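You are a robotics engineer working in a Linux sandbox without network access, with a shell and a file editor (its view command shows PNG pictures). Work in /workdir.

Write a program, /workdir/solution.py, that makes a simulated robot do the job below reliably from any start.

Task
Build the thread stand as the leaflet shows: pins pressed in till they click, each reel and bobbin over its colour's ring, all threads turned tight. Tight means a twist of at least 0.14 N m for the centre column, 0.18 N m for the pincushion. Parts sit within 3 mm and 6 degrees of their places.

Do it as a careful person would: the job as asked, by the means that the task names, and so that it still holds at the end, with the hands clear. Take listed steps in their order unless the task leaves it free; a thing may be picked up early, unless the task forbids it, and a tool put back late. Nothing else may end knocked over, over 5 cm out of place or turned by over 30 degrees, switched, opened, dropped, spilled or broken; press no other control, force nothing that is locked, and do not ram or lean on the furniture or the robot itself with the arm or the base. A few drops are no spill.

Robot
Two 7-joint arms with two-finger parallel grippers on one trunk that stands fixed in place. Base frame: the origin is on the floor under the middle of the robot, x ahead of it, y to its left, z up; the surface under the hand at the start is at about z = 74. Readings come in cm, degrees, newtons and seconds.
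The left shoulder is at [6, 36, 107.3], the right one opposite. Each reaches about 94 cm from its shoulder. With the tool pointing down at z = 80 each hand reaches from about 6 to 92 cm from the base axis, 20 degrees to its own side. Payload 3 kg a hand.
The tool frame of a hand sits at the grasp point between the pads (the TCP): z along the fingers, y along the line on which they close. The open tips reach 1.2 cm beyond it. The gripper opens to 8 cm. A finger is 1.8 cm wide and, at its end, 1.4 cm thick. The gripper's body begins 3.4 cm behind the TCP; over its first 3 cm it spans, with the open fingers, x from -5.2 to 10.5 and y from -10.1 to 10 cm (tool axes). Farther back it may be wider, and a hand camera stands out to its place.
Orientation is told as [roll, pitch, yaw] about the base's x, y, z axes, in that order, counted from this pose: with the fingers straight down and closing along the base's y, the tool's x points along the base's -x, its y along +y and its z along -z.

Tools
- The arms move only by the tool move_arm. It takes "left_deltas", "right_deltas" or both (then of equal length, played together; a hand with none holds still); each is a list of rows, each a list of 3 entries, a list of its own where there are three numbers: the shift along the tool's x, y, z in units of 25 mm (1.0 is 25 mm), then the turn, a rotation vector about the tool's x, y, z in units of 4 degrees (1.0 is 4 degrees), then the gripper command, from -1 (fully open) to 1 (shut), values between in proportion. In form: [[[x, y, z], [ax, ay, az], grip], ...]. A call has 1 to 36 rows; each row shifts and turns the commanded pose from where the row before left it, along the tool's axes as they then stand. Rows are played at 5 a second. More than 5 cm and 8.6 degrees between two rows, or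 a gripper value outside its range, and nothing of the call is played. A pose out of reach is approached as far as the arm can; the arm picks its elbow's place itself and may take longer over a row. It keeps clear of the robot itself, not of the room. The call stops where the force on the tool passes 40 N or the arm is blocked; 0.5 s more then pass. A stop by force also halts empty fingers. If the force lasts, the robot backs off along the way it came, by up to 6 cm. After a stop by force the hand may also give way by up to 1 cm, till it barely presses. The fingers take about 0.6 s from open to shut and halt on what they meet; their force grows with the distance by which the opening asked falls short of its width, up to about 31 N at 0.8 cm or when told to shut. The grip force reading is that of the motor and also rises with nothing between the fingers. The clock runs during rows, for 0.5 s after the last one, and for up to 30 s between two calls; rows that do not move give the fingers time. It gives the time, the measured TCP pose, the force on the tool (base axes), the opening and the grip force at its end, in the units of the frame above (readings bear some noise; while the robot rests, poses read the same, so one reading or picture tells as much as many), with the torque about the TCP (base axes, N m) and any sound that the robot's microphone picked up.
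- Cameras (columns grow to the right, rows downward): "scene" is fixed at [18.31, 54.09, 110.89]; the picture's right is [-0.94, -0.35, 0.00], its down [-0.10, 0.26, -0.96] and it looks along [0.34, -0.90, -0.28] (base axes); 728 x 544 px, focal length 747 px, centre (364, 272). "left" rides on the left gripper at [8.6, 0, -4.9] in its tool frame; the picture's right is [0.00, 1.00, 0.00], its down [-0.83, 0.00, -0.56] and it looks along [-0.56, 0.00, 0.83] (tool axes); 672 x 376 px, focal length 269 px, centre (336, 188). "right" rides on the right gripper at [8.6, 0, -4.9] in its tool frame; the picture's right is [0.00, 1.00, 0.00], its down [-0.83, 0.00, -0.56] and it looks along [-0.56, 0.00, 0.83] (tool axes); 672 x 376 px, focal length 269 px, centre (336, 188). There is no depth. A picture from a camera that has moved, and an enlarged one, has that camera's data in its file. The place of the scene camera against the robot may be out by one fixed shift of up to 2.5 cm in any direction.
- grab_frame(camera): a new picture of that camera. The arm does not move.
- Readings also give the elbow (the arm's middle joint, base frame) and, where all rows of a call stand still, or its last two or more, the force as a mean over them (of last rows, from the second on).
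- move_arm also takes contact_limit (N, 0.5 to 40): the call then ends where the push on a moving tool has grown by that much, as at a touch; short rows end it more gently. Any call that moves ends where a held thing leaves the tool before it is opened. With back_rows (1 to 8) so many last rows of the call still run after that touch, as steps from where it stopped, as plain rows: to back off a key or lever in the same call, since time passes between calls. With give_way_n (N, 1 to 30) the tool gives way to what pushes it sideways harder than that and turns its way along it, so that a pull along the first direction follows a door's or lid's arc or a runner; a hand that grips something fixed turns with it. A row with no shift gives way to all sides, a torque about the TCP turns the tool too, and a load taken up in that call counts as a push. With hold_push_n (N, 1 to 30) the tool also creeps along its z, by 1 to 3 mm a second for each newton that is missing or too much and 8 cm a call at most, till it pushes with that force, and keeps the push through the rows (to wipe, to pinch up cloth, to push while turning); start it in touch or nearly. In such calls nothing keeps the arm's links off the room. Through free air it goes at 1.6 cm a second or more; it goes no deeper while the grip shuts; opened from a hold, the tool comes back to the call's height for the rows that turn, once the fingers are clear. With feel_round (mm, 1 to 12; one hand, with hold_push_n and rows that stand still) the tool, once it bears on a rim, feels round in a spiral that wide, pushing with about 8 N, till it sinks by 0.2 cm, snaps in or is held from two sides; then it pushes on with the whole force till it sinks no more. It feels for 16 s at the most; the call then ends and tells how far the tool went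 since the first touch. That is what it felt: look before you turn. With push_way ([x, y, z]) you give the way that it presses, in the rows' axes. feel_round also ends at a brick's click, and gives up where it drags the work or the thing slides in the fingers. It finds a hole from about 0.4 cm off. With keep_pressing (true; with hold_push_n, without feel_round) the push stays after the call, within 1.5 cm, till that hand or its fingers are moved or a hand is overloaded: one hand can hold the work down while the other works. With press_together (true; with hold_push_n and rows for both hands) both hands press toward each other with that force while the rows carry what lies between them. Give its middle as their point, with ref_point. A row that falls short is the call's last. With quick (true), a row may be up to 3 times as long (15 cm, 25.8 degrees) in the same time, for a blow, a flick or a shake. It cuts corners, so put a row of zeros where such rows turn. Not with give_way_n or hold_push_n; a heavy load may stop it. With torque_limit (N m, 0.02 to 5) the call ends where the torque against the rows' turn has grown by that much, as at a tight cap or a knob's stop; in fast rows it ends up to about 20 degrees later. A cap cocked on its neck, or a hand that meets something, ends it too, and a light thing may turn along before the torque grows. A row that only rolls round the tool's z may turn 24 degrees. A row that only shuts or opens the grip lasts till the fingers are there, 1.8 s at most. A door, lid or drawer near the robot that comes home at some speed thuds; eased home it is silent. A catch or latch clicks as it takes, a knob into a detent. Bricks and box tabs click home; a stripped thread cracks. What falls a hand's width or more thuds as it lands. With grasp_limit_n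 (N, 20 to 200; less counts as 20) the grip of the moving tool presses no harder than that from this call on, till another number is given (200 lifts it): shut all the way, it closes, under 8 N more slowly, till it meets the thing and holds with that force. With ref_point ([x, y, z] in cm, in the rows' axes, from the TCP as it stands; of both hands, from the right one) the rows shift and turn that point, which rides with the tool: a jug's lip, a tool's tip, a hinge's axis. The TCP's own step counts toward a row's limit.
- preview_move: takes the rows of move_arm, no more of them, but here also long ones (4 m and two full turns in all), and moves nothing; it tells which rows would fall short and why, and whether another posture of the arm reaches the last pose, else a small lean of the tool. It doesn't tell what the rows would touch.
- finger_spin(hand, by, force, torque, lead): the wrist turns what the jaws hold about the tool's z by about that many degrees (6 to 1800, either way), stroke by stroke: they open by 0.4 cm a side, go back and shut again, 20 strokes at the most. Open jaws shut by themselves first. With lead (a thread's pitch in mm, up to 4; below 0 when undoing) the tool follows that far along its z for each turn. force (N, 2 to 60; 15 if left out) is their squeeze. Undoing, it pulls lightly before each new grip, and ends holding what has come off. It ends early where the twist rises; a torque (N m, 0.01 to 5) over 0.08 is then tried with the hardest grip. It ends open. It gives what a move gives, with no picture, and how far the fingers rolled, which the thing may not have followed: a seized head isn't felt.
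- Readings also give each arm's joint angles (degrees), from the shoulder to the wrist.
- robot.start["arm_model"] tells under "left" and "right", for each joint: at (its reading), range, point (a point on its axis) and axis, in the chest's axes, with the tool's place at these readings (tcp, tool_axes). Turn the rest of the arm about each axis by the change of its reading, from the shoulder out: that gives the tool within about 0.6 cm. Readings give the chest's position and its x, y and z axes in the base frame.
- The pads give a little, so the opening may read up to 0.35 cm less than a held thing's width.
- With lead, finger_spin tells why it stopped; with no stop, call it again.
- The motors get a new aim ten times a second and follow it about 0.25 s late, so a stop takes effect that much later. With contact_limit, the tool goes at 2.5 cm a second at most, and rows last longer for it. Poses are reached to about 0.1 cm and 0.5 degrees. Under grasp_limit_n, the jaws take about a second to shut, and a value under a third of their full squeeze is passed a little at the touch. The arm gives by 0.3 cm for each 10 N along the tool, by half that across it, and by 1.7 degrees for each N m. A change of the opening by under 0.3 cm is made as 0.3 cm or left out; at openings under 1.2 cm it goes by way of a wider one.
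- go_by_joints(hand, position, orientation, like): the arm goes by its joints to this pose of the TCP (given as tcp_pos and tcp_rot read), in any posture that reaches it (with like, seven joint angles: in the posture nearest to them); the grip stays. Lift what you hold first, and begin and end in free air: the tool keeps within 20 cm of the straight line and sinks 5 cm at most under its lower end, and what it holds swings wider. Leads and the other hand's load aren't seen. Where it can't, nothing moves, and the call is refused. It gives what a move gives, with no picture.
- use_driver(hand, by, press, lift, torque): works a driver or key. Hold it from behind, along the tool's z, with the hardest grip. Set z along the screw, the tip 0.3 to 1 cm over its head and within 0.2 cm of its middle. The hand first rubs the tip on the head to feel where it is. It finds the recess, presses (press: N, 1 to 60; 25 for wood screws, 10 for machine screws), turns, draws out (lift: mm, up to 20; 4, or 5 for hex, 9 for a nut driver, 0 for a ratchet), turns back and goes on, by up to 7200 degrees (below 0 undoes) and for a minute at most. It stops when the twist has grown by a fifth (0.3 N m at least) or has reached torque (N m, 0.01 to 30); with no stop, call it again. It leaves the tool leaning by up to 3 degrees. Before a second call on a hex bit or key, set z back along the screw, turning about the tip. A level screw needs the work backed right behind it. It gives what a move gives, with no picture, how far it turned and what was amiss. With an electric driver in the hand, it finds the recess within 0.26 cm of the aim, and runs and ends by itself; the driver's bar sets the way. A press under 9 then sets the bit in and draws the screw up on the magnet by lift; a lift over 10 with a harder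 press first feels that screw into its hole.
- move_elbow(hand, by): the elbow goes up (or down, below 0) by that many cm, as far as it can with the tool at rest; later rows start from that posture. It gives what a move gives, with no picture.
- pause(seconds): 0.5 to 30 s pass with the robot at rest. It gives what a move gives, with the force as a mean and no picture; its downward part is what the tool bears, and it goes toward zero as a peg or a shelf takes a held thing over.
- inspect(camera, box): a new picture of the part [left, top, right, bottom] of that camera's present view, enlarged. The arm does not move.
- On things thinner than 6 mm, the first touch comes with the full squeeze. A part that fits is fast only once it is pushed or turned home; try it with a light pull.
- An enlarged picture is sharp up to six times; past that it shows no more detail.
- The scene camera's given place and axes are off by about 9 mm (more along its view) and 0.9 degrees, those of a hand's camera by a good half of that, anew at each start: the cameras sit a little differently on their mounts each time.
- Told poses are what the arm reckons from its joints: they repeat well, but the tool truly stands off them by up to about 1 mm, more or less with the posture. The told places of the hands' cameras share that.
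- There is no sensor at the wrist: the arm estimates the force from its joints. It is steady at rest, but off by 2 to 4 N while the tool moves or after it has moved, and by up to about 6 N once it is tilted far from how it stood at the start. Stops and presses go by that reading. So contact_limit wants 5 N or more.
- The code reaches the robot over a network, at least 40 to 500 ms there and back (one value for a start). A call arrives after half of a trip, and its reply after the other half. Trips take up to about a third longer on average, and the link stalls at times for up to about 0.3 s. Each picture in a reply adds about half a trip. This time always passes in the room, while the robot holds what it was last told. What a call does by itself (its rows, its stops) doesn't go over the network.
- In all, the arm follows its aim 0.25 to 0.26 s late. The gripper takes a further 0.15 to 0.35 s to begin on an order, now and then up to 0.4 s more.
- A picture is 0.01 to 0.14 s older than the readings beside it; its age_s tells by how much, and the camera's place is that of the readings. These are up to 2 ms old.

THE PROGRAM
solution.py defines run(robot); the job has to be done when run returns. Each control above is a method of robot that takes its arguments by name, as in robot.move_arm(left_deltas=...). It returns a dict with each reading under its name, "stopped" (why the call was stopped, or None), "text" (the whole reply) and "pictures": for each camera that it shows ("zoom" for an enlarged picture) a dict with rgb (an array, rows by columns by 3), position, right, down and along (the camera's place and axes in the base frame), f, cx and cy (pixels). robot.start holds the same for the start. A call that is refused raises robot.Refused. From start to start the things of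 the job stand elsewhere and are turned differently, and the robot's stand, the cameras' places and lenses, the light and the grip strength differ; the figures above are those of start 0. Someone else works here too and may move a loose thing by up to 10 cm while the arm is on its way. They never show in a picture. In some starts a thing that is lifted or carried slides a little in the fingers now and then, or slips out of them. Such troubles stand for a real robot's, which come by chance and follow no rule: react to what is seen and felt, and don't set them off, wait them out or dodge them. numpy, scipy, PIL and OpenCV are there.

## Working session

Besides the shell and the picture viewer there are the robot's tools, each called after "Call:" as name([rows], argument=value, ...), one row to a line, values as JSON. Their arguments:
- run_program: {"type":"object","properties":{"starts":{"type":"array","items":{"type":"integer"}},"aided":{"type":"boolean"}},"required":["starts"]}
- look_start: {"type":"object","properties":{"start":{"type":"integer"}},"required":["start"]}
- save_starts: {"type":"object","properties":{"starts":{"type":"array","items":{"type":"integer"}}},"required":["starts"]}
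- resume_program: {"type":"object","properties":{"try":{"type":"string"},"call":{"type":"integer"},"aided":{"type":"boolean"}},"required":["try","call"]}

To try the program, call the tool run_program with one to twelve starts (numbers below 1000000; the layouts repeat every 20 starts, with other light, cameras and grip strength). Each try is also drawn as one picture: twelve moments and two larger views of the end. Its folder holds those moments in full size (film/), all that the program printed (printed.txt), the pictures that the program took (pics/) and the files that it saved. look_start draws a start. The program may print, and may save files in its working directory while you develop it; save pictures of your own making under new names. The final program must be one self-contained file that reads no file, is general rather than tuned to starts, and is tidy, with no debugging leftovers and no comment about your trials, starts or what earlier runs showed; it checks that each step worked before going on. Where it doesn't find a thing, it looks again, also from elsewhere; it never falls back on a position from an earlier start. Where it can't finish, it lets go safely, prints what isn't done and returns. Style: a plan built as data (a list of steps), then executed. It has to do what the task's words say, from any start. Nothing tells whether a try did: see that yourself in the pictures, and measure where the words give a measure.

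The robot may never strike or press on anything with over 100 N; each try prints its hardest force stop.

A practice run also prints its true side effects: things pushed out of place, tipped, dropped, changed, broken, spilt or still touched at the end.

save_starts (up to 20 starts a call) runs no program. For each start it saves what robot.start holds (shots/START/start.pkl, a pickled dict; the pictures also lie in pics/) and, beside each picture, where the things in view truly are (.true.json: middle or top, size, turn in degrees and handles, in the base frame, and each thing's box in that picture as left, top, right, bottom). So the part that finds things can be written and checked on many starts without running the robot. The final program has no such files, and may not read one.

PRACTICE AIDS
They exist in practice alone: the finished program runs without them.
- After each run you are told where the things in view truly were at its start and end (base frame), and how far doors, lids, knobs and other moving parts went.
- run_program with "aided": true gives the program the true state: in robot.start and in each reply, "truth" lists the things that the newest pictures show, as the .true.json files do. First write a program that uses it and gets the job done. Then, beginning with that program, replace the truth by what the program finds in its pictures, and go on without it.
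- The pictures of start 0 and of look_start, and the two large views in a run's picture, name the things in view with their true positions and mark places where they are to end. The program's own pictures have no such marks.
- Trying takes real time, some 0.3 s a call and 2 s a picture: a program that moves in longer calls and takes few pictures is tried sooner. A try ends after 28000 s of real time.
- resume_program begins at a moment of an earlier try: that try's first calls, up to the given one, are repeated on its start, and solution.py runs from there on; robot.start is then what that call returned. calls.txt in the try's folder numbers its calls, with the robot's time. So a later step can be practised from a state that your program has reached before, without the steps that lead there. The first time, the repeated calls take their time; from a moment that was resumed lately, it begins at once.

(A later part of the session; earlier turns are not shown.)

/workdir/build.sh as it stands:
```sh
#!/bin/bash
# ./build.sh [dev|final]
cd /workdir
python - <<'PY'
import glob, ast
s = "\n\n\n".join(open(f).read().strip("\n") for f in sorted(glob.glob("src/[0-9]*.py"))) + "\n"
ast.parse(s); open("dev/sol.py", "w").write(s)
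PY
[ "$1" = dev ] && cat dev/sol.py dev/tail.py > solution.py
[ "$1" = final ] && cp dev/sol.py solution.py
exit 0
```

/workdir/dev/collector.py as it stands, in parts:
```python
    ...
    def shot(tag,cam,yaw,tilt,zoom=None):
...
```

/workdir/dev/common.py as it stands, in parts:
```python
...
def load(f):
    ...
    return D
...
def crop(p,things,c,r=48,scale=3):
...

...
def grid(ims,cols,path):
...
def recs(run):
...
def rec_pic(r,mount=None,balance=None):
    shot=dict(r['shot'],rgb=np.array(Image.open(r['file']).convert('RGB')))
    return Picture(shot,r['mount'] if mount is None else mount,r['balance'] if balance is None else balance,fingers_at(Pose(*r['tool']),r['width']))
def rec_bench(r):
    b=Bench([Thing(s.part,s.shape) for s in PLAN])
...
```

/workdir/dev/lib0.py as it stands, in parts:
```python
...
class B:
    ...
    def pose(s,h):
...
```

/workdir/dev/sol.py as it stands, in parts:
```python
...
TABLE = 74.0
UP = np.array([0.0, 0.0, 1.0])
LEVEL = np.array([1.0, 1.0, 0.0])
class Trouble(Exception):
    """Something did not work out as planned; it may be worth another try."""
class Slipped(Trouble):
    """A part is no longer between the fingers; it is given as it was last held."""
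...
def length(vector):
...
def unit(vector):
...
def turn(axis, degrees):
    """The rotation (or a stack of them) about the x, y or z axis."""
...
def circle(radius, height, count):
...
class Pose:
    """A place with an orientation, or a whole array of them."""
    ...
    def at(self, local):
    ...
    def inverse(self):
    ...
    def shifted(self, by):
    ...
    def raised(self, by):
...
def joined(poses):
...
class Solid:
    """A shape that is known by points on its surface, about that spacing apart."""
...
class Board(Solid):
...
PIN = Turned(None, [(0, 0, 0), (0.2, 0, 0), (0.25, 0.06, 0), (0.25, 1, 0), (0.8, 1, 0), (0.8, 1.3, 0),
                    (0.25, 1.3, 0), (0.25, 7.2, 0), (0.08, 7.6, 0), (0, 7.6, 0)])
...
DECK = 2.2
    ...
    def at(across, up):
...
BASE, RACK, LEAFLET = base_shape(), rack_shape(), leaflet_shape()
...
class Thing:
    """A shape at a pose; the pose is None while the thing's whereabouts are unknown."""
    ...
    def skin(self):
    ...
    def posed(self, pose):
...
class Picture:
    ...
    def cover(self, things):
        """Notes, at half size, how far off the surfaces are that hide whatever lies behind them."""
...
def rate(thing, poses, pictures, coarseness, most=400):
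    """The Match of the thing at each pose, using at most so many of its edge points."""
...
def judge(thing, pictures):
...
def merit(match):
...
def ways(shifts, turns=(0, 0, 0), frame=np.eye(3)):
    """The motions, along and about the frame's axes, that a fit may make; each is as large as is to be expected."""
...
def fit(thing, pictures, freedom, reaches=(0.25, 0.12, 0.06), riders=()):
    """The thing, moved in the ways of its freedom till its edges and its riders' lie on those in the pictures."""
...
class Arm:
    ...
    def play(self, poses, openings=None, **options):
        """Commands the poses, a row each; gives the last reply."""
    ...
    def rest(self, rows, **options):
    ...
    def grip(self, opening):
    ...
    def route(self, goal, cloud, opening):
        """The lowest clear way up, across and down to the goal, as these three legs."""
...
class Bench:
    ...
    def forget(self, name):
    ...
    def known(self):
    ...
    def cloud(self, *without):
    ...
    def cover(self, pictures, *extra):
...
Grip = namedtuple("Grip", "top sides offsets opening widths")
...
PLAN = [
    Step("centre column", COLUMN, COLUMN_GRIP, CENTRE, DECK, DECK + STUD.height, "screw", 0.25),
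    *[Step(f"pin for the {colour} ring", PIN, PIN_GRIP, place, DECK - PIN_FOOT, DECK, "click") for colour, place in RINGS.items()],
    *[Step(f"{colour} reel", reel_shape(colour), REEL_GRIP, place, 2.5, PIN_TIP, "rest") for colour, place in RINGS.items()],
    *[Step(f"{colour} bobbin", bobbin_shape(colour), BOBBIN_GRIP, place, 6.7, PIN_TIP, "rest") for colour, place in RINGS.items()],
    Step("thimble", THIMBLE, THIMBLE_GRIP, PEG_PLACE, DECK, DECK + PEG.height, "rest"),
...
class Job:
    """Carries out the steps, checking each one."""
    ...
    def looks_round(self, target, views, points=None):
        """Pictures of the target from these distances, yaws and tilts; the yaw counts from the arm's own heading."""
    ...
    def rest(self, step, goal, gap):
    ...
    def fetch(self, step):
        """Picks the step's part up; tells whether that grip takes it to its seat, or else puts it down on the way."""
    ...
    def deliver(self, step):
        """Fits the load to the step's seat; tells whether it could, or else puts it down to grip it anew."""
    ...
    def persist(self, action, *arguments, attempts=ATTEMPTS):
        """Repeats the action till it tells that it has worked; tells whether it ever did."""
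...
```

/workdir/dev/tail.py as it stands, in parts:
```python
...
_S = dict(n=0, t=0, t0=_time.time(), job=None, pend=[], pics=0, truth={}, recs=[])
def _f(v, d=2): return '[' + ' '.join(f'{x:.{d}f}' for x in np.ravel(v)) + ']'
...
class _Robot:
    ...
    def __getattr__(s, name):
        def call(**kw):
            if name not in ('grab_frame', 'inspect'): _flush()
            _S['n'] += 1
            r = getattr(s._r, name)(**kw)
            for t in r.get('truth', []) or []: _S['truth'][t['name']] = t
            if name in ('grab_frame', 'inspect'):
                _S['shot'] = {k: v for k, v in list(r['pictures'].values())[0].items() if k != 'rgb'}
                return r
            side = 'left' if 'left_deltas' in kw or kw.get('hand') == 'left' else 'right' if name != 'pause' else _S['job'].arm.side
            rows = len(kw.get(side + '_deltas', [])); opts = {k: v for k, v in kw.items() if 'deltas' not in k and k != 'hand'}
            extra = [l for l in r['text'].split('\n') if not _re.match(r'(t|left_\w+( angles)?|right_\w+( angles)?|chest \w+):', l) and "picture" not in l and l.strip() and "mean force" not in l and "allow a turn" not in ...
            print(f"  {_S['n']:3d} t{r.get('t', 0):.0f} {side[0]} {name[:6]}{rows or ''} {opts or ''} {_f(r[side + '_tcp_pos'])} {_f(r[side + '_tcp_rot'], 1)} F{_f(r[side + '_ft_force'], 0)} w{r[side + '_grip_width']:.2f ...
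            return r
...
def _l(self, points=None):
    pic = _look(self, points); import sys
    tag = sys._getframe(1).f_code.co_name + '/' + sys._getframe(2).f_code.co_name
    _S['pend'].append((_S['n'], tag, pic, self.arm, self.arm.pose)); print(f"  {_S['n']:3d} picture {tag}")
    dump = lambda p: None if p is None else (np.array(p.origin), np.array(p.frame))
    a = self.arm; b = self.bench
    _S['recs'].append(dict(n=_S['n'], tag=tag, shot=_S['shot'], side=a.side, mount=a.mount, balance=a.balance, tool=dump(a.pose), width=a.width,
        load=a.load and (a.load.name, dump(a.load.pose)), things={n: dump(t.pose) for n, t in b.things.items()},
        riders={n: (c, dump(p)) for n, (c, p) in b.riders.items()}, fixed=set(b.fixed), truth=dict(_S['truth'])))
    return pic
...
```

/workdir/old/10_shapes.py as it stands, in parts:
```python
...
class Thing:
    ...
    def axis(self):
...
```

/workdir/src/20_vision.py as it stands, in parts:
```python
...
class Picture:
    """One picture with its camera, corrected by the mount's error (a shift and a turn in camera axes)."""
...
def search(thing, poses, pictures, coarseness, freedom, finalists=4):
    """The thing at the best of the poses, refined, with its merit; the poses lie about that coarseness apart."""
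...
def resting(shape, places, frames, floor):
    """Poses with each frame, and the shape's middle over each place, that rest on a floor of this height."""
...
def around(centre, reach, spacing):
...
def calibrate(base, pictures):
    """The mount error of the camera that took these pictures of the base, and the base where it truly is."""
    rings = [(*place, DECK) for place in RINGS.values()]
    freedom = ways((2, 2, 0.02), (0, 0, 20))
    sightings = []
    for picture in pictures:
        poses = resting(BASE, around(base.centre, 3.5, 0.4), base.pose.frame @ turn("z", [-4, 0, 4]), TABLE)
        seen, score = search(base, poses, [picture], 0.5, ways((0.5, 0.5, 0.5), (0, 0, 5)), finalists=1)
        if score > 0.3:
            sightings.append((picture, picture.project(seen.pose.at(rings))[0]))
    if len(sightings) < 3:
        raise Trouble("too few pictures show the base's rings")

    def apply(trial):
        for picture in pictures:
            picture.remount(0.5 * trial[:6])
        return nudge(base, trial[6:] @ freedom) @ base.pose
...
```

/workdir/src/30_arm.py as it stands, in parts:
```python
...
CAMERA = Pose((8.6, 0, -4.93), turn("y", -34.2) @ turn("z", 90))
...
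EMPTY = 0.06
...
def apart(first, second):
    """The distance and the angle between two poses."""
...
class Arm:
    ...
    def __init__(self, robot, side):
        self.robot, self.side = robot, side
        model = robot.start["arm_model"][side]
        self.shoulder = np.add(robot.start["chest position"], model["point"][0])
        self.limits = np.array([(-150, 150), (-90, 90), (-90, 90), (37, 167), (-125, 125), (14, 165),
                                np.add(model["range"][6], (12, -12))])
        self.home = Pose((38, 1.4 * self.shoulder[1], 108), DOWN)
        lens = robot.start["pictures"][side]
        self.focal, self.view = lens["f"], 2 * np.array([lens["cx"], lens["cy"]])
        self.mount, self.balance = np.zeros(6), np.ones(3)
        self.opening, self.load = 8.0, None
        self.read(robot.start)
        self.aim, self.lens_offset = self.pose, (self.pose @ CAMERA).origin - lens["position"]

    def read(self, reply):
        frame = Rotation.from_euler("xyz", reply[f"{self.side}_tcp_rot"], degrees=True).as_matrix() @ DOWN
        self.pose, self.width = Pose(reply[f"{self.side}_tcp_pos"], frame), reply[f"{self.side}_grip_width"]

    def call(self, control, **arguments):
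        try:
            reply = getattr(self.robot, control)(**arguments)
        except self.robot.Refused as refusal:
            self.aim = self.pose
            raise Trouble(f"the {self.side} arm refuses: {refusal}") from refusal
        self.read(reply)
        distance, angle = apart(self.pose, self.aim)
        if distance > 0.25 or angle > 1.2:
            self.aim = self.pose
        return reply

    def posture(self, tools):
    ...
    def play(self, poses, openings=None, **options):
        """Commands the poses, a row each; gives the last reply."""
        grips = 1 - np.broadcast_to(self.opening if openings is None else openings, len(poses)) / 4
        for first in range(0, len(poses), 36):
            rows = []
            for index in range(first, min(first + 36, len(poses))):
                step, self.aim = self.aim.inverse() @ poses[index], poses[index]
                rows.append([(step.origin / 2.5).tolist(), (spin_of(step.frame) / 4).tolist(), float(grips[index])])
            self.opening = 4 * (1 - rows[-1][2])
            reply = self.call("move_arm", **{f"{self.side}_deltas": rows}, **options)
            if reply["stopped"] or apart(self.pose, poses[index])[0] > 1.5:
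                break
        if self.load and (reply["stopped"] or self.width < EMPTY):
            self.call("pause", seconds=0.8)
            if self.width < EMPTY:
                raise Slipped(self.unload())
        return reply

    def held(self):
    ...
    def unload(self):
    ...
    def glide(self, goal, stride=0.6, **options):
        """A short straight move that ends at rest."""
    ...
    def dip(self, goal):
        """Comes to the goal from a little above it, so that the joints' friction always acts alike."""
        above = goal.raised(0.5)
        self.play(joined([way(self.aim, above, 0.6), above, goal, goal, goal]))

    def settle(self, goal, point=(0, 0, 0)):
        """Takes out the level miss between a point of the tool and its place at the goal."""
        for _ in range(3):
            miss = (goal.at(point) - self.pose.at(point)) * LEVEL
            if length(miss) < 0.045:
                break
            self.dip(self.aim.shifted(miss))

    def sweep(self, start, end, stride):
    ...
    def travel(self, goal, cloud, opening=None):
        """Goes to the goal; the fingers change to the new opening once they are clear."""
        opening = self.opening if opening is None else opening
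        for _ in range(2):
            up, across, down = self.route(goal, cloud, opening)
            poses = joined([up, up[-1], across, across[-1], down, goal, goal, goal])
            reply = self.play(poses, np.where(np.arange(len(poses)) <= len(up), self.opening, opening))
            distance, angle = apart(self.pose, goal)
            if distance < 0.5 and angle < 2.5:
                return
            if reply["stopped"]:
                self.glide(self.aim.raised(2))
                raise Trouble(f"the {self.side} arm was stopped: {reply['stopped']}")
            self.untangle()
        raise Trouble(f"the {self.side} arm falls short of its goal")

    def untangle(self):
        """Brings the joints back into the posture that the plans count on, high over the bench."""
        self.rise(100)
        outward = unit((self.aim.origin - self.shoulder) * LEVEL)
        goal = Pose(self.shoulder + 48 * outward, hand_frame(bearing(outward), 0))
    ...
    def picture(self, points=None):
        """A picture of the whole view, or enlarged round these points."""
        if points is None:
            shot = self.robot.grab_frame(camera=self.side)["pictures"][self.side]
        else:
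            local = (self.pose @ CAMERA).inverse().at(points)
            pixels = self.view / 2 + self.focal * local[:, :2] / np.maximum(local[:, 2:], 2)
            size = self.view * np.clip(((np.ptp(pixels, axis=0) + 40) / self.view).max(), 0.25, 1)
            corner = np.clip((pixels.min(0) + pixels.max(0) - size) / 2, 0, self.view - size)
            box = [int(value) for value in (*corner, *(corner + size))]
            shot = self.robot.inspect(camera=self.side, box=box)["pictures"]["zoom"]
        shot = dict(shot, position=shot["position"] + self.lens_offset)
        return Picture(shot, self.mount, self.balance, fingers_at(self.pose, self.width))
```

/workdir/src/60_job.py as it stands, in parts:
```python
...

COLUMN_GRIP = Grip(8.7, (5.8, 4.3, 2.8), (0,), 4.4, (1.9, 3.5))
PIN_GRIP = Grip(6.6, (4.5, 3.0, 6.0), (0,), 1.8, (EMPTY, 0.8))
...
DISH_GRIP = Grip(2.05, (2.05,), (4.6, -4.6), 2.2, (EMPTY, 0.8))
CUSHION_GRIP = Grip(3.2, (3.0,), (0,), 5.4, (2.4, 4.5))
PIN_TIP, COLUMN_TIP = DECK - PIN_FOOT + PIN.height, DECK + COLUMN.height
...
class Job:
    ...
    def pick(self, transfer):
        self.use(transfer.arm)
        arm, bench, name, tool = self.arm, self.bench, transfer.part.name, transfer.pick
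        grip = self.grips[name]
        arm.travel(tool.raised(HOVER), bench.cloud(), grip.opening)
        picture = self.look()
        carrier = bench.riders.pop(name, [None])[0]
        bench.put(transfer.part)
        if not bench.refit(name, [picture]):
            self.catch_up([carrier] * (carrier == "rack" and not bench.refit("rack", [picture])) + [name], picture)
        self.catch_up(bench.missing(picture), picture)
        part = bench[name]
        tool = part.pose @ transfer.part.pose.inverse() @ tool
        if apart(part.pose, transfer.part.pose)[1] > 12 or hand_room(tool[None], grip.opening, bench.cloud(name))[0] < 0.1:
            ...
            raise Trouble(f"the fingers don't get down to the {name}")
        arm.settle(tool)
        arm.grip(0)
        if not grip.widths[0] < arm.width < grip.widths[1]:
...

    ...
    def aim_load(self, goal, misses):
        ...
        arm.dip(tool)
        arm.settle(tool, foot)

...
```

View /workdir/pics/a.png

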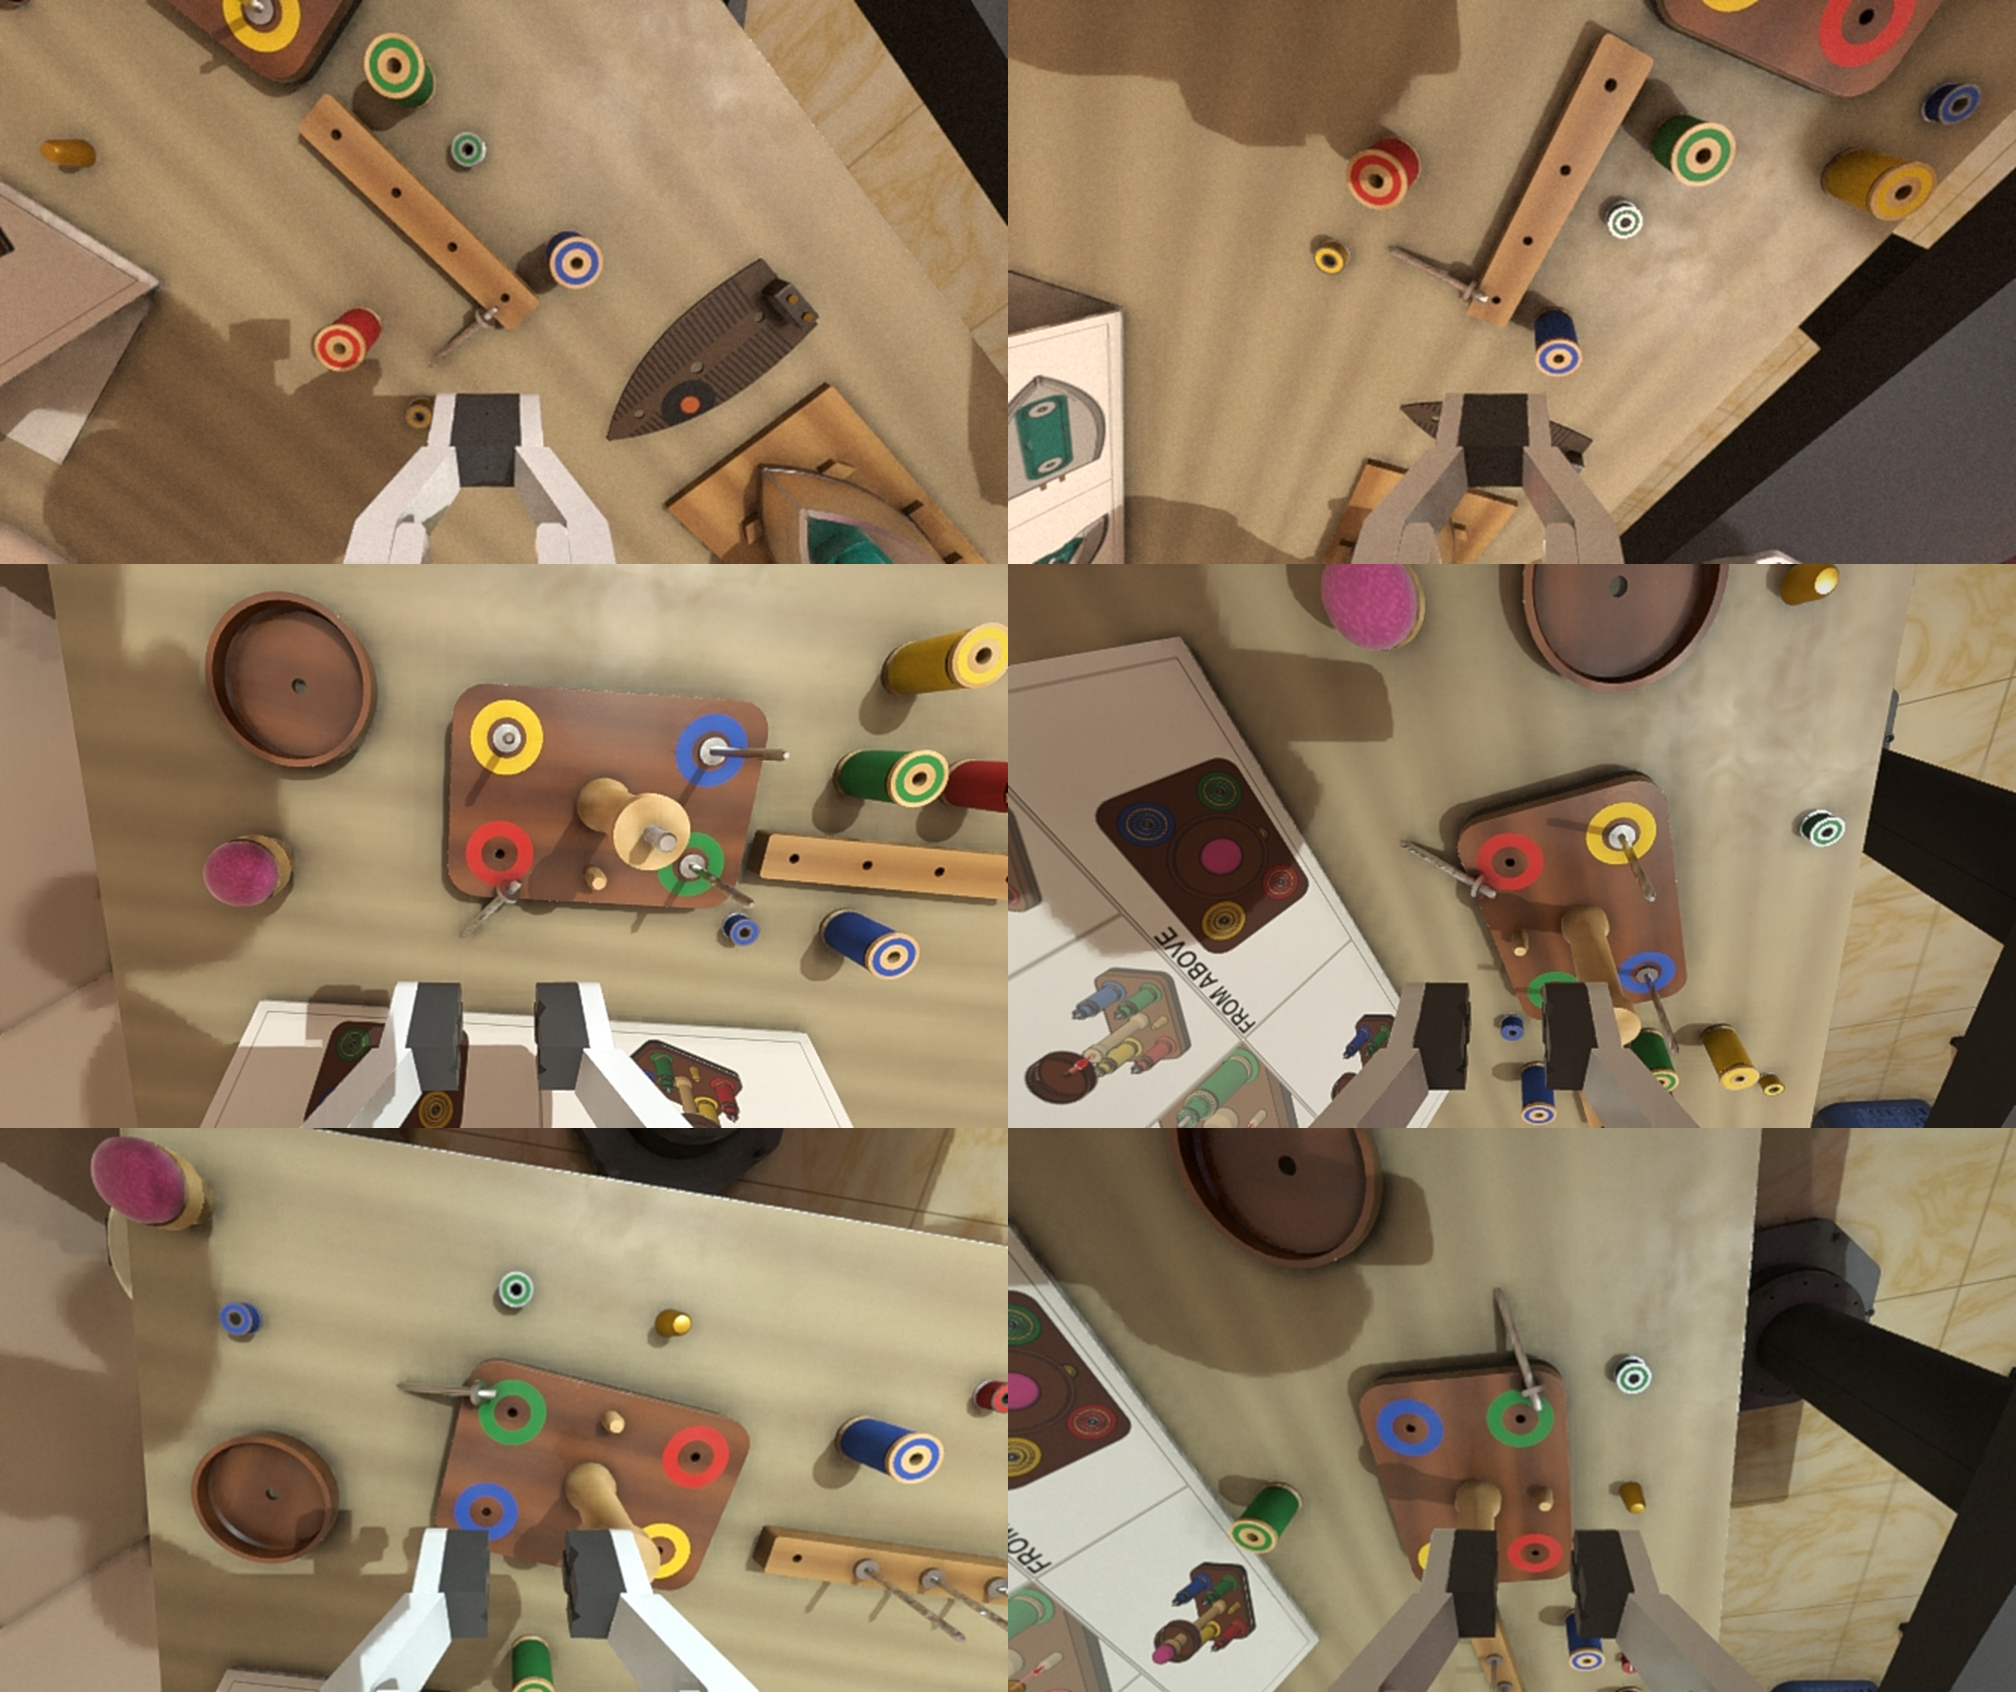

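```bash
cd /workdir && cp -r src old/src_ctx5 && cat > dev/t40.py <<'E'
from common import *
np.set_printoptions(precision=2,suppress=True,linewidth=200)
def relief(cloud, corner, count, cell):
    heights=np.full((count,count),TABLE,np.float32)
    idx=np.round((cloud[:,:2]-corner)/cell).astype(int); ok=((idx>=0)&(idx<count)).all(1)
    np.maximum.at(heights,tuple(idx[ok].T),cloud[ok,2])
    k=int(0.8/cell)+1|1
    return cv2.morphologyEx(heights,cv2.MORPH_CLOSE,np.ones((k,k),np.uint8))
def settled(shape, cloud, centre, reach, cell, headings, pitches):
    margin=int(2*shape.size/cell)+1; inner=int(reach/cell)
    count=2*(inner+margin)+1; corner=centre[:2]-(inner+margin)*cell
    H=relief(cloud,corner,count,cell)
    balance=shape.skin.mean(0); n=2*inner+1
    for heading in headings:
        frames=turn('z',heading)@turn('y',pitches)
        Z=np.full((len(pitches),n,n),-np.inf,np.float32)
        for z,fr in zip(Z,frames):
            pts=(shape.skin-balance)@fr.T
            pts=pts[np.argsort(pts[:,2])]
            cells,first=np.unique(np.round(pts[:,:2]/cell).astype(int)+margin,axis=0,return_index=True)
            for (i,j),low in zip(cells,pts[first,2]): np.maximum(z,H[i:i+n,j:j+n]-np.float32(low),out=z)
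        k,i,j=np.nonzero((Z[1:-1]<=Z[:-2])&(Z[1:-1]<Z[2:])&(Z[1:-1]<TABLE+DECK+shape.size))
        places=np.column_stack([corner+(np.column_stack([i,j])+margin)*cell,Z[k+1,i,j]])
        yield Pose(places-frames[k+1]@balance,frames[k+1])
if __name__=='__main__':
  ims=[]
  for run,name,c in (('019_start22','pin for the red ring',None),('019_start25','pin for the red ring',None),('019_start26','pin for the green ring',None)):
    R=recs(run); ns=sorted(R)[-2:]; b=rec_bench(R[ns[-1]]); pics=[rec_pic(R[n]) for n in ns]; b.forget(name); b.cover(pics)
    centre={'019_start22':np.array([49.2,7.5]),'019_start25':np.array([62,-21.]),'019_start26':np.array([60,-28.])}[run]
    t0=time.time(); poses=joined(settled(PIN,b.cloud(),centre,15,0.3,np.arange(0,360,8),np.arange(45.5,140,5))); print(run,len(poses),time.time()-t0)
    th=b[name]; P=poses
    for most,keep in ((12,30000),(30,2000)):
        P=P[np.argsort(-merit(rate(th,P,pics,0.45,most)))[:keep]]
    m=merit(rate(th,P,pics,0.3)); C=P.at(PIN.middle); print(time.time()-t0)
    outs=[]
    for k in range(8):
        i=m.argmax(); f=fit(th.posed(P[i]),pics,ways((0.5,0.5,0.3),(4,4,5)),(0.3,0.15,0.06,0.05))
        print('  ',round(m[i],2),C[i],P[i].axis,'->',f.centre,f.pose.axis,np.array(judge(f,pics)),[round(judge(f,[p]).edges,2) for p in pics]); outs.append(f)
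        m[(length(C-C[i])<0.9)&(P.axis@P[i].axis>0.95)]=0
    for p in pics: ims.append(crop(p,outs[:1],outs[0].centre,70,4))
  grid(ims,3,'../pics/a.png')
E
cd dev && python t40.py; grep -i "pin" ../runs/019_start25/printed.txt | tail -1 | cut -c1-100
```

```text
019_start22 649605 0.8996665477752686
4.465314149856567
   0.39 [54.07  8.4  75.08] [ 0.96  0.   -0.27] -> [54.11  8.5  75.06] [ 0.97  0.02 -0.23] [0.42 1.   1.96] [np.float64(0.41), np.float64(0.43)]
   0.36 [51.34 -6.19 75.77] [ 0.03  1.   -0.01] -> [51.31 -6.11 75.49] [ 0.    1.   -0.01] [0.38 1.   1.92] [np.float64(0.37), np.float64(0.39)]
   0.36 [51.46  5.97 75.45] [ 0.16 -0.92 -0.35] -> [51.4   6.08 75.25] [ 0.12 -0.91 -0.4 ] [0.35 1.   1.62] [np.float64(0.5), np.float64(0.24)]
   0.36 [46.71 21.87 78.35] [ 0.51  0.57 -0.65] -> [47.01 21.78 78.48] [ 0.53  0.59 -0.61] [0.24 1.   1.  ] [np.float64(0.24), np.float64(0.0)]
   0.36 [42.63 21.72 78.54] [ 0.03 -0.77  0.64] -> [42.64 21.79 78.31] [ 0.   -0.75  0.66] [0.4 1.  1. ] [np.float64(0.4), np.float64(0.0)]
   0.35 [51.49  5.3  75.81] [-0.1  -0.99 -0.01] -> [51.47  5.27 75.72] [-0.07 -1.   -0.06] [0.33 1.   2.  ] [np.float64(0.33), np.float64(0.32)]
   0.34 [35.71 22.31 76.71] [-0.28  0.71 -0.65] -> [35.61 22.4  76.62] [-0.26  0.72 -0.64] [0.38 1.   1.  ] [np.float64(0.38), np.float64(0.0)]
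   0.34 [42.69 19.45 78.25] [-0.21  0.84  0.49] -> [42.72 19.46 78.03] [-0.17  0.84  0.51] [0.29 1.   1.  ] [np.float64(0.29), np.float64(0.0)]
019_start25 491496 0.80668044090271
3.4904284477233887
   0.55 [ 62.91 -17.76  76.73] [ 0.31 -0.95 -0.1 ] -> [ 62.9  -17.61  76.6 ] [ 0.27 -0.95 -0.12] [0.52 1.   0.96] [np.float64(0.4), np.float64(0.32)]
   0.53 [ 63.01 -16.95  76.71] [-0.19 -0.75  0.64] -> [ 63.4  -16.83  76.4 ] [-0.18 -0.75  0.64] [0.24 1.   1.15] [np.float64(0.28), np.float64(0.11)]
   0.5 [ 72.38 -29.22  77.12] [-0.41 -0.71  0.57] -> [ 72.35 -29.34  77.06] [-0.36 -0.76  0.54] [0.48 1.   1.38] [np.float64(0.46), np.float64(0.34)]
   0.5 [ 63.79 -24.43  76.4 ] [-0.31  0.76  0.57] -> [ 63.87 -23.69  75.83] [-0.23  0.81  0.54] [0.52 1.   0.87] [np.float64(0.35), np.float64(0.33)]
   0.49 [ 62.91 -18.66  76.76] [ 0.31 -0.95 -0.1 ] -> [ 62.82 -18.58  77.12] [ 0.22 -0.98 -0.  ] [0.5  1.   1.03] [np.float64(0.38), np.float64(0.35)]
   0.49 [ 63.79 -23.23  76.4 ] [-0.31  0.76  0.57] -> [ 63.76 -23.12  76.07] [-0.24  0.8   0.55] [0.49 1.   0.98] [np.float64(0.39), np.float64(0.29)]
   0.48 [ 73.76 -21.69  80.25] [-0.54 -0.69  0.49] -> [ 73.56 -21.66  80.24] [-0.53 -0.67  0.52] [0.16 1.   0.81] [np.float64(0.0), np.float64(0.18)]
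   0.47 [60.84 -5.   76.13] [ 0.03  0.99 -0.1 ] -> [60.93 -4.8  76.38] [-0.01  1.    0.02] [0.44 1.   1.  ] [np.float64(0.44), np.float64(0.0)]
019_start26 497618 0.9305765628814697
3.540389060974121
   0.46 [ 55.96 -33.1   75.85] [ 0.16 -0.89 -0.43] -> [ 56.01 -32.99  75.87] [ 0.16 -0.88 -0.45] [0.57 1.   2.  ] [np.float64(0.59), np.float64(0.54)]
   0.46 [ 67.11 -26.43  77.01] [-0.39  0.67  0.64] -> [ 66.98 -26.48  76.97] [-0.35  0.69  0.64] [0.48 1.   0.96] [np.float64(0.34), np.float64(0.32)]
   0.46 [ 63.63 -32.74  76.36] [-0.86  0.06 -0.51] -> [ 63.88 -32.6   76.08] [-0.86 -0.   -0.51] [0.42 1.   1.07] [np.float64(0.16), np.float64(0.36)]
   0.45 [ 67.77 -24.91  76.05] [-0.33 -0.81  0.49] -> [ 67.63 -24.82  76.2 ] [-0.32 -0.84  0.45] [0.49 1.   0.88] [np.float64(0.32), np.float64(0.33)]
   0.44 [ 67.08 -25.48  76.95] [-0.41  0.71  0.57] -> [ 67.09 -25.45  77.07] [-0.42  0.68  0.6 ] [0.39 1.   1.13] [np.float64(0.33), np.float64(0.28)]
   0.44 [ 67.58 -25.91  76.2 ] [-0.22  0.88  0.41] -> [ 67.22 -25.84  76.66] [-0.19  0.89  0.42] [0.45 1.   0.99] [np.float64(0.28), np.float64(0.34)]
   0.44 [ 67.68 -23.92  76.39] [-0.41 -0.71  0.57] -> [ 67.13 -24.41  76.81] [-0.36 -0.74  0.57] [0.48 1.   1.03] [np.float64(0.34), np.float64(0.38)]
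   0.43 [ 62.91 -32.73  76.57] [-0.98  0.07  0.17] -> [ 62.65 -32.89  76.91] [-0.99  0.1   0.11] [0.36 1.   1.52] [np.float64(0.29), np.float64(0.35)]
Not done: pin for the red ring, green reel, blue reel, yellow reel, red reel, green bobbin, blue bob
```

View /workdir/pics/a.png

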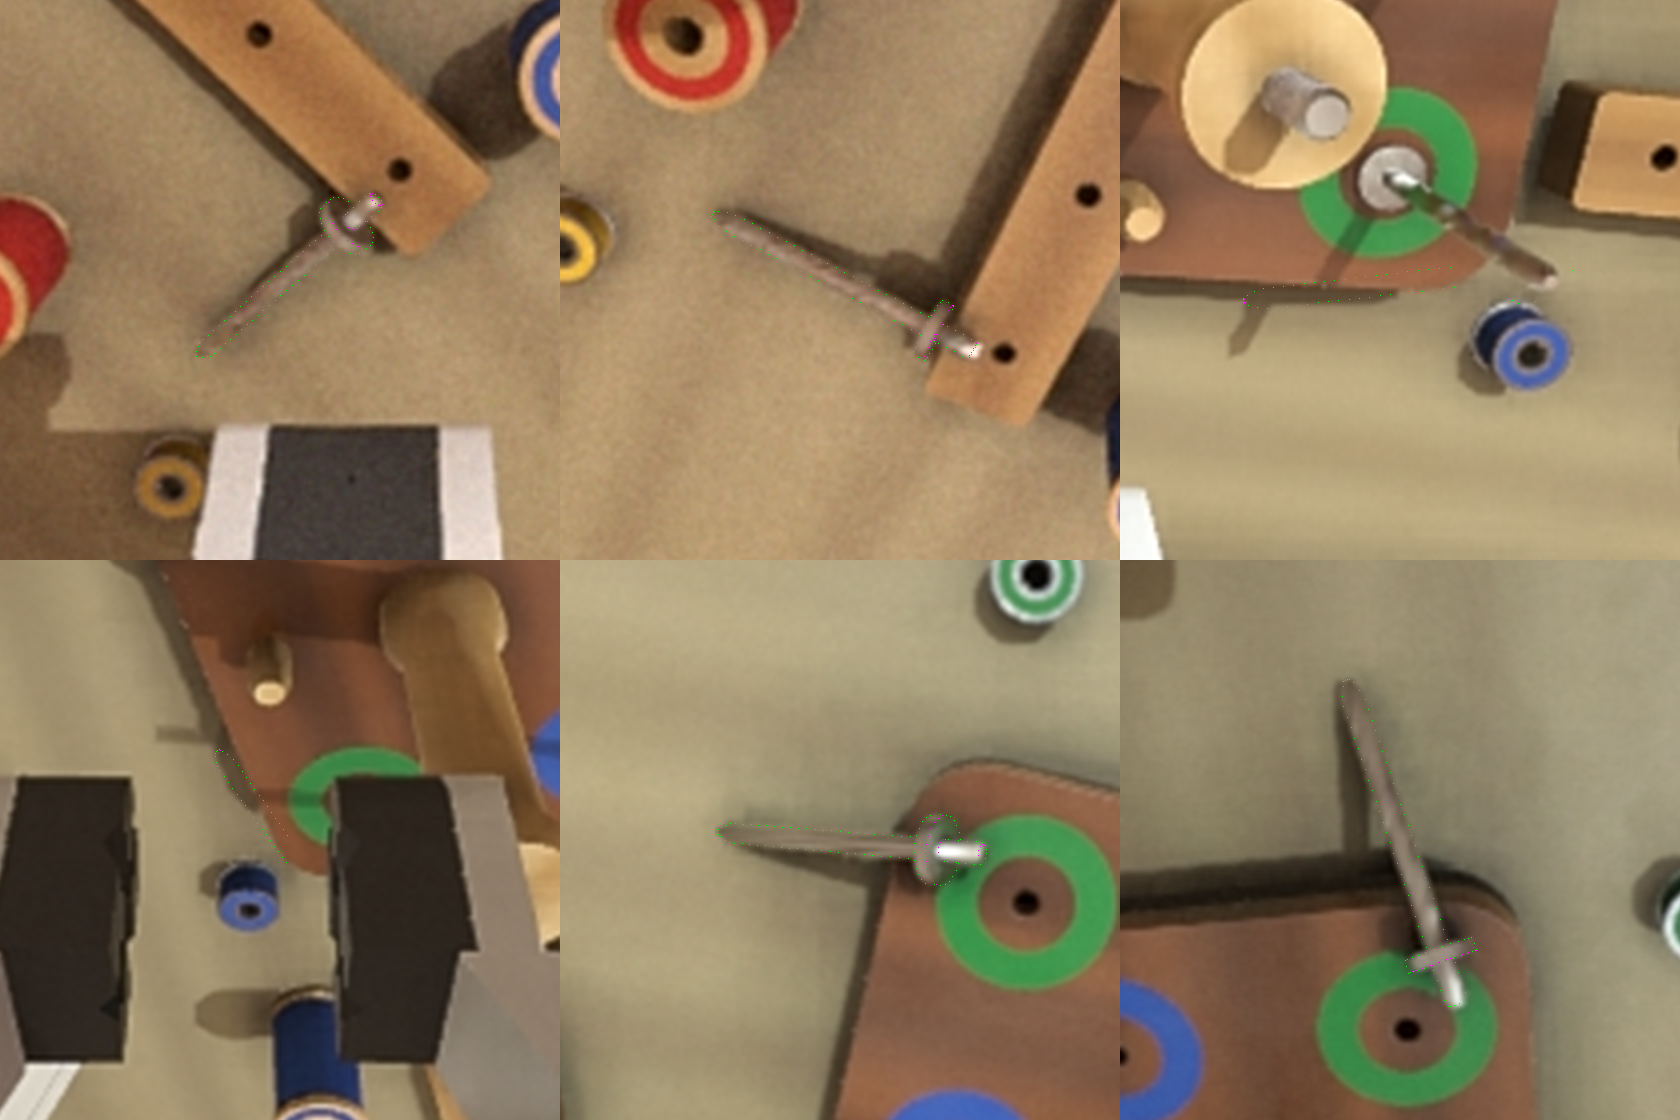

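```bash
cd /workdir && python - <<'E'
import re
def sub(path, old, new, count=1):
    s=open(path).read(); assert s.count(old)>=1, (path, old); assert count!=1 or s.count(old)==1,(path,old,s.count(old)); open(path,'w').write(s.replace(old,new))
A='src/30_arm.py'
sub(A,'''        self.aim, self.lens_offset = self.pose, (self.pose @ CAMERA).origin - lens["position"]
''','''        self.aim, self.lens = self.pose, self.pose.inverse().at(lens["position"])
''')
sub(A,'''reply[f"{self.side}_grip_width"]

    def call(''','''reply[f"{self.side}_grip_width"]
        self.elbow_swing = abs(reply[f"{self.side}_joint angles"][2])

    def call(''')
sub(A,'''        if distance > 0.25 or angle > 1.2:
            self.aim = self.pose
        return reply
''','''        if reply["stopped"] or control not in ("move_arm", "pause") or "hold_push_n" in arguments or distance > 0.25 or angle > 1.2:
            self.aim = self.pose
        if self.load and (self.width < EMPTY or "left the tool" in (reply["stopped"] or "")):
            raise Slipped(self.unload())
        return reply
''')
sub(A,'''        if self.load and (reply["stopped"] or self.width < EMPTY):
            self.call("pause", seconds=0.8)
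            if self.width < EMPTY:
                raise Slipped(self.unload())
        return reply
''','''        return reply
''')
sub(A,'''        """Comes to the goal from a little above it, so that the joints' friction always acts alike."""
        above = goal.raised(0.5)
''','''        """Comes to the goal from a little above and beside it, so that the joints' friction always acts alike."""
        above = goal.shifted(0.5 * UP + 0.15 * unit(np.cross(UP, goal.origin - self.shoulder)))
''')
sub(A,'''    def settle(self, goal, point=(0, 0, 0)):
        """Takes out the level miss between a point of the tool and its place at the goal."""
        for _ in range(3):
            miss = (goal.at(point) - self.pose.at(point)) * LEVEL
            if length(miss) < 0.045:
                break
            self.dip(self.aim.shifted(miss))
''','''    def settle(self, goal, tolerance, point=(0, 0, 0)):
        """Takes out the miss between a point of the tool and its place at the goal."""
        for _ in range(3):
            miss = goal.at(point) - self.pose.at(point)
            if length(miss * [1, 1, 0.4]) < tolerance:
                break
            self.dip(self.aim.shifted(0.75 * miss))
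''')
sub(A,'''            distance, angle = apart(self.pose, goal)
            if distance < 0.5 and angle < 2.5:
                return
            if reply["stopped"]:
                self.glide(self.aim.raised(2))
                raise Trouble(f"the {self.side} arm was stopped: {reply['stopped']}")
            self.untangle()
''','''            if reply["stopped"]:
                self.glide(self.aim.raised(2))
                raise Trouble(f"the {self.side} arm was stopped: {reply['stopped']}")
            if self.elbow_swing > 25:
                self.call("move_elbow", hand=self.side, by=30)
            distance, angle = apart(self.pose, goal)
            if distance < 0.5 and angle < 2.5 and self.elbow_swing < 75:
                return
            self.untangle()
''')
sub(A,'''        shot = dict(shot, position=shot["position"] + self.lens_offset)
        return Picture(shot, self.mount,''','''        return Picture(dict(shot, position=self.pose.at(self.lens)), self.mount,''')
V='src/20_vision.py'
sub(V,'''        poses = resting(BASE, around(base.centre, 3.5, 0.4), base.pose.frame @ turn("z", [-4, 0, 4]), TABLE)
        seen, score = search(base, poses, [picture], 0.5, ways((0.5, 0.5, 0.5), (0, 0, 5)), finalists=1)
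''','''        poses = joined(resting(BASE, around(base.centre, 3.5, 0.4), base.pose.frame @ turn("z", [-4, 0, 4]), TABLE + rise)
                       for rise in (-1.4, -0.7, 0, 0.7, 1.4))
        seen, score = search(base, poses, [picture], 0.5, ways((0.5, 0.5, 0.5), (0, 0, 5)), finalists=2)
''')
J='src/60_job.py'
sub(J,'COLUMN_GRIP = Grip(8.7,','COLUMN_GRIP = Grip(8.0,')
sub(J,'CUSHION_GRIP = Grip(3.2, (3.0,)','CUSHION_GRIP = Grip(2.9, (2.9,)')
sub(J,'arm.settle(tool)\n','arm.settle(tool, 0.09)\n')
sub(J,'arm.settle(tool, foot)','arm.settle(tool, 0.05, foot)')
T='dev/tail.py'
sub(T,'''            for t in r.get('truth', []) or []: _S['truth'][t['name']] = t
''','''            for t in r.get('truth', []) or []: _S['truth'][t['name']] = t
            if r.get('truth'): _S['tlist'] = r['truth']
''')
sub(T,"truth=dict(_S['truth'])))","truth=dict(_S['truth']), tlist=_S.get('tlist'), note=_S.get('note')))")
sub(T,"    _S['recs'].append(dict(n=_S['n'], tag=tag, shot=_S['shot'],","    _S['recs'].append(dict(n=_S['n'], tag=tag, shot=_S['shot'], lens=pic.told.origin,")
sub('dev/common.py',"    shot=dict(r['shot'],rgb=np.array(Image.open(r['file']).convert('RGB')))\n","    shot=dict(r['shot'],rgb=np.array(Image.open(r['file']).convert('RGB')))\n    if 'lens' in r: shot['position']=r['lens']\n")
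E
./build.sh; python - <<'E'
import sys; sys.path.insert(0,'/workdir/dev')
from common import *
R=recs('019_start25'); r=R[max(R)]
print(r['truth']['reel pin']); print(r['truth']['red reel'])
for run in ('019_start28','019_start22','019_start24'):
    R=recs(run)
    for side in ('right','left'):
        print(run,side,[np.round(Pose(*r['tool']).inverse().at(r['shot']['position']),2) for r in R.values() if r['side']==side][:40:4])
E
```

```text
{'name': 'reel pin', 'centre': [60.4, -18.6, 79.0], 'size': [1.6, 1.6, 7.6], 'yaw': 83.0, 'tilt': 0, 'foot_top_z': [75.2, 82.8]}
{'name': 'red reel', 'centre': [53.6, -0.5, 76.1], 'size': [3.2, 3.2, 4.2], 'yaw': -111.0, 'tilt': 0, 'foot_top_z': [74.0, 78.2]}
019_start28 right [array([ 8.61, -0.1 , -4.97]), array([ 8.64, -0.06, -4.88]), array([ 8.63, -0.08, -4.94]), array([ 8.6 , -0.05, -4.91]), array([ 8.62, -0.07, -4.93]), array([ 8.51, -0.06, -4.9 ]), array([ 8.62,  0.03, -4.95]), array([ 8.64, -0.09, -4.93]), array([ 8.63, -0.05, -4.94]), array([ 8.68,  0.06, -4.93])]
019_start28 left [array([ 8.62,  0.01, -4.91]), array([ 8.6 , -0.  , -4.95])]
019_start22 right [array([ 8.55, -0.08, -4.8 ]), array([ 8.59, -0.06, -4.73]), array([ 8.45, -0.07, -4.78]), array([ 8.48,  0.1 , -4.81]), array([ 8.57,  0.09, -4.78]), array([ 8.53,  0.12, -4.77]), array([ 8.53,  0.1 , -4.78])]
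019_start22 left [array([ 8.63, -0.02, -4.95])]
019_start24 right [array([ 8.71, -0.02, -4.96]), array([ 8.7 ,  0.02, -4.89]), array([ 8.65, -0.08, -4.97]), array([ 8.7 , -0.01, -4.93]), array([ 8.7 , -0.03, -4.95]), array([ 8.69,  0.05, -4.93]), array([ 8.63,  0.09, -4.93]), array([ 8.61,  0.11, -4.96]), array([ 8.59,  0.12, -4.95]), array([ 8.67,  0.06, -4.92])]
019_start24 left [array([ 8.63,  0.02, -4.96]), array([ 8.66, -0.01, -4.9 ])]
```

```bash
cd /workdir && cat > dev/drop.py <<'E'


# ================= DEV: forced drops
_rng = np.random.default_rng(int(_time.time() * 1000) % 100000)
_DROPS = {}
_carry = Job.carry
def _c2(self, goal, place, gap):
    arm = self.arm; name = arm.load.name
    if _DROPS.get(name, 0) <= 0: return _carry(self, goal, place, gap)
    _DROPS[name] -= 1
    up, across, down = arm.route(place.raised(goal.lead + 1.2 - gap), self.bench.cloud(), arm.opening)
    poses = joined([up, across, down]); k = int(_rng.integers(3, len(poses) + 1))
    part, arm.load = arm.load, None
    arm.play(poses[:k], np.where(np.arange(k) >= k - 2, self.grips[name].opening, 0)); arm.rest(3)
    print(f"## FORCED DROP of {name} after row {k} of {len(poses)} at {_f(arm.pose.at(part.centre))}")
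    raise Slipped(part.posed(arm.pose @ part.pose))
Job.carry = _c2
E
cat > dev/collect_pins.py <<'E'

def _collect(robot):
    job = Job(robot); bench = job.bench
    assert job.persist(job.survey, attempts=3)
    job.persist(job.fit_part, PLAN[0])
    for step in PLAN[1:5]:
        _DROPS[step.part] = 1
        try:
            job.fetch(step); job.deliver(step)
        except Slipped as s:
            at = s.part.centre
        except Trouble as t:
            print(t); continue
        try:
            _S['note'] = (step.part, 'wide', at)
            target = np.append(at[:2], TABLE); job.arm.rise(TABLE + 22); job.arm.grip(0)
            seen = []
            for pic in job.looks_round(target, ((26, -100, 10), (26, -35, 20), (26, 35, 20), (26, 100, 10))):
                seen += [t for t in _S['tlist'] if t['name'] == 'reel pin']
            pins = [t.centre for t in bench.known() if t.shape is PIN]
            seen = [t for t in seen if all(length(c - t['centre']) > 0.7 for c in pins)]
            if not seen: print('## no truth'); continue
            c = np.array(seen[-1]['centre']); print('## TRUE', step.part, seen[-1])
            _S['note'] = (step.part, 'close', c)
            list(job.looks_round(c, ((18, 45, 20), (18, -45, 20)), c + circle(5, 0, 8)))
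            _S['note'] = None
            ghost = Solid(np.vstack([circle(r, z, 12) for r in (1, 2.5, 3.8) for z in (0,)]), 0.01); ghost.middle = np.zeros(3)
            bench.things['fallen ' + step.part] = Thing('fallen ' + step.part, PIN, Pose(c, turn('z', seen[-1]['yaw']) @ turn('y', 90)) @ Pose(-PIN.middle))
        except Trouble as t:
            print(t)
    job.arm.rise(100)
_run = _collect
E
cat dev/sol.py dev/tail.py dev/drop.py dev/collect_pins.py > solution.py; python -c "import ast;ast.parse(open('solution.py').read())"
```

```text
(no output)
```

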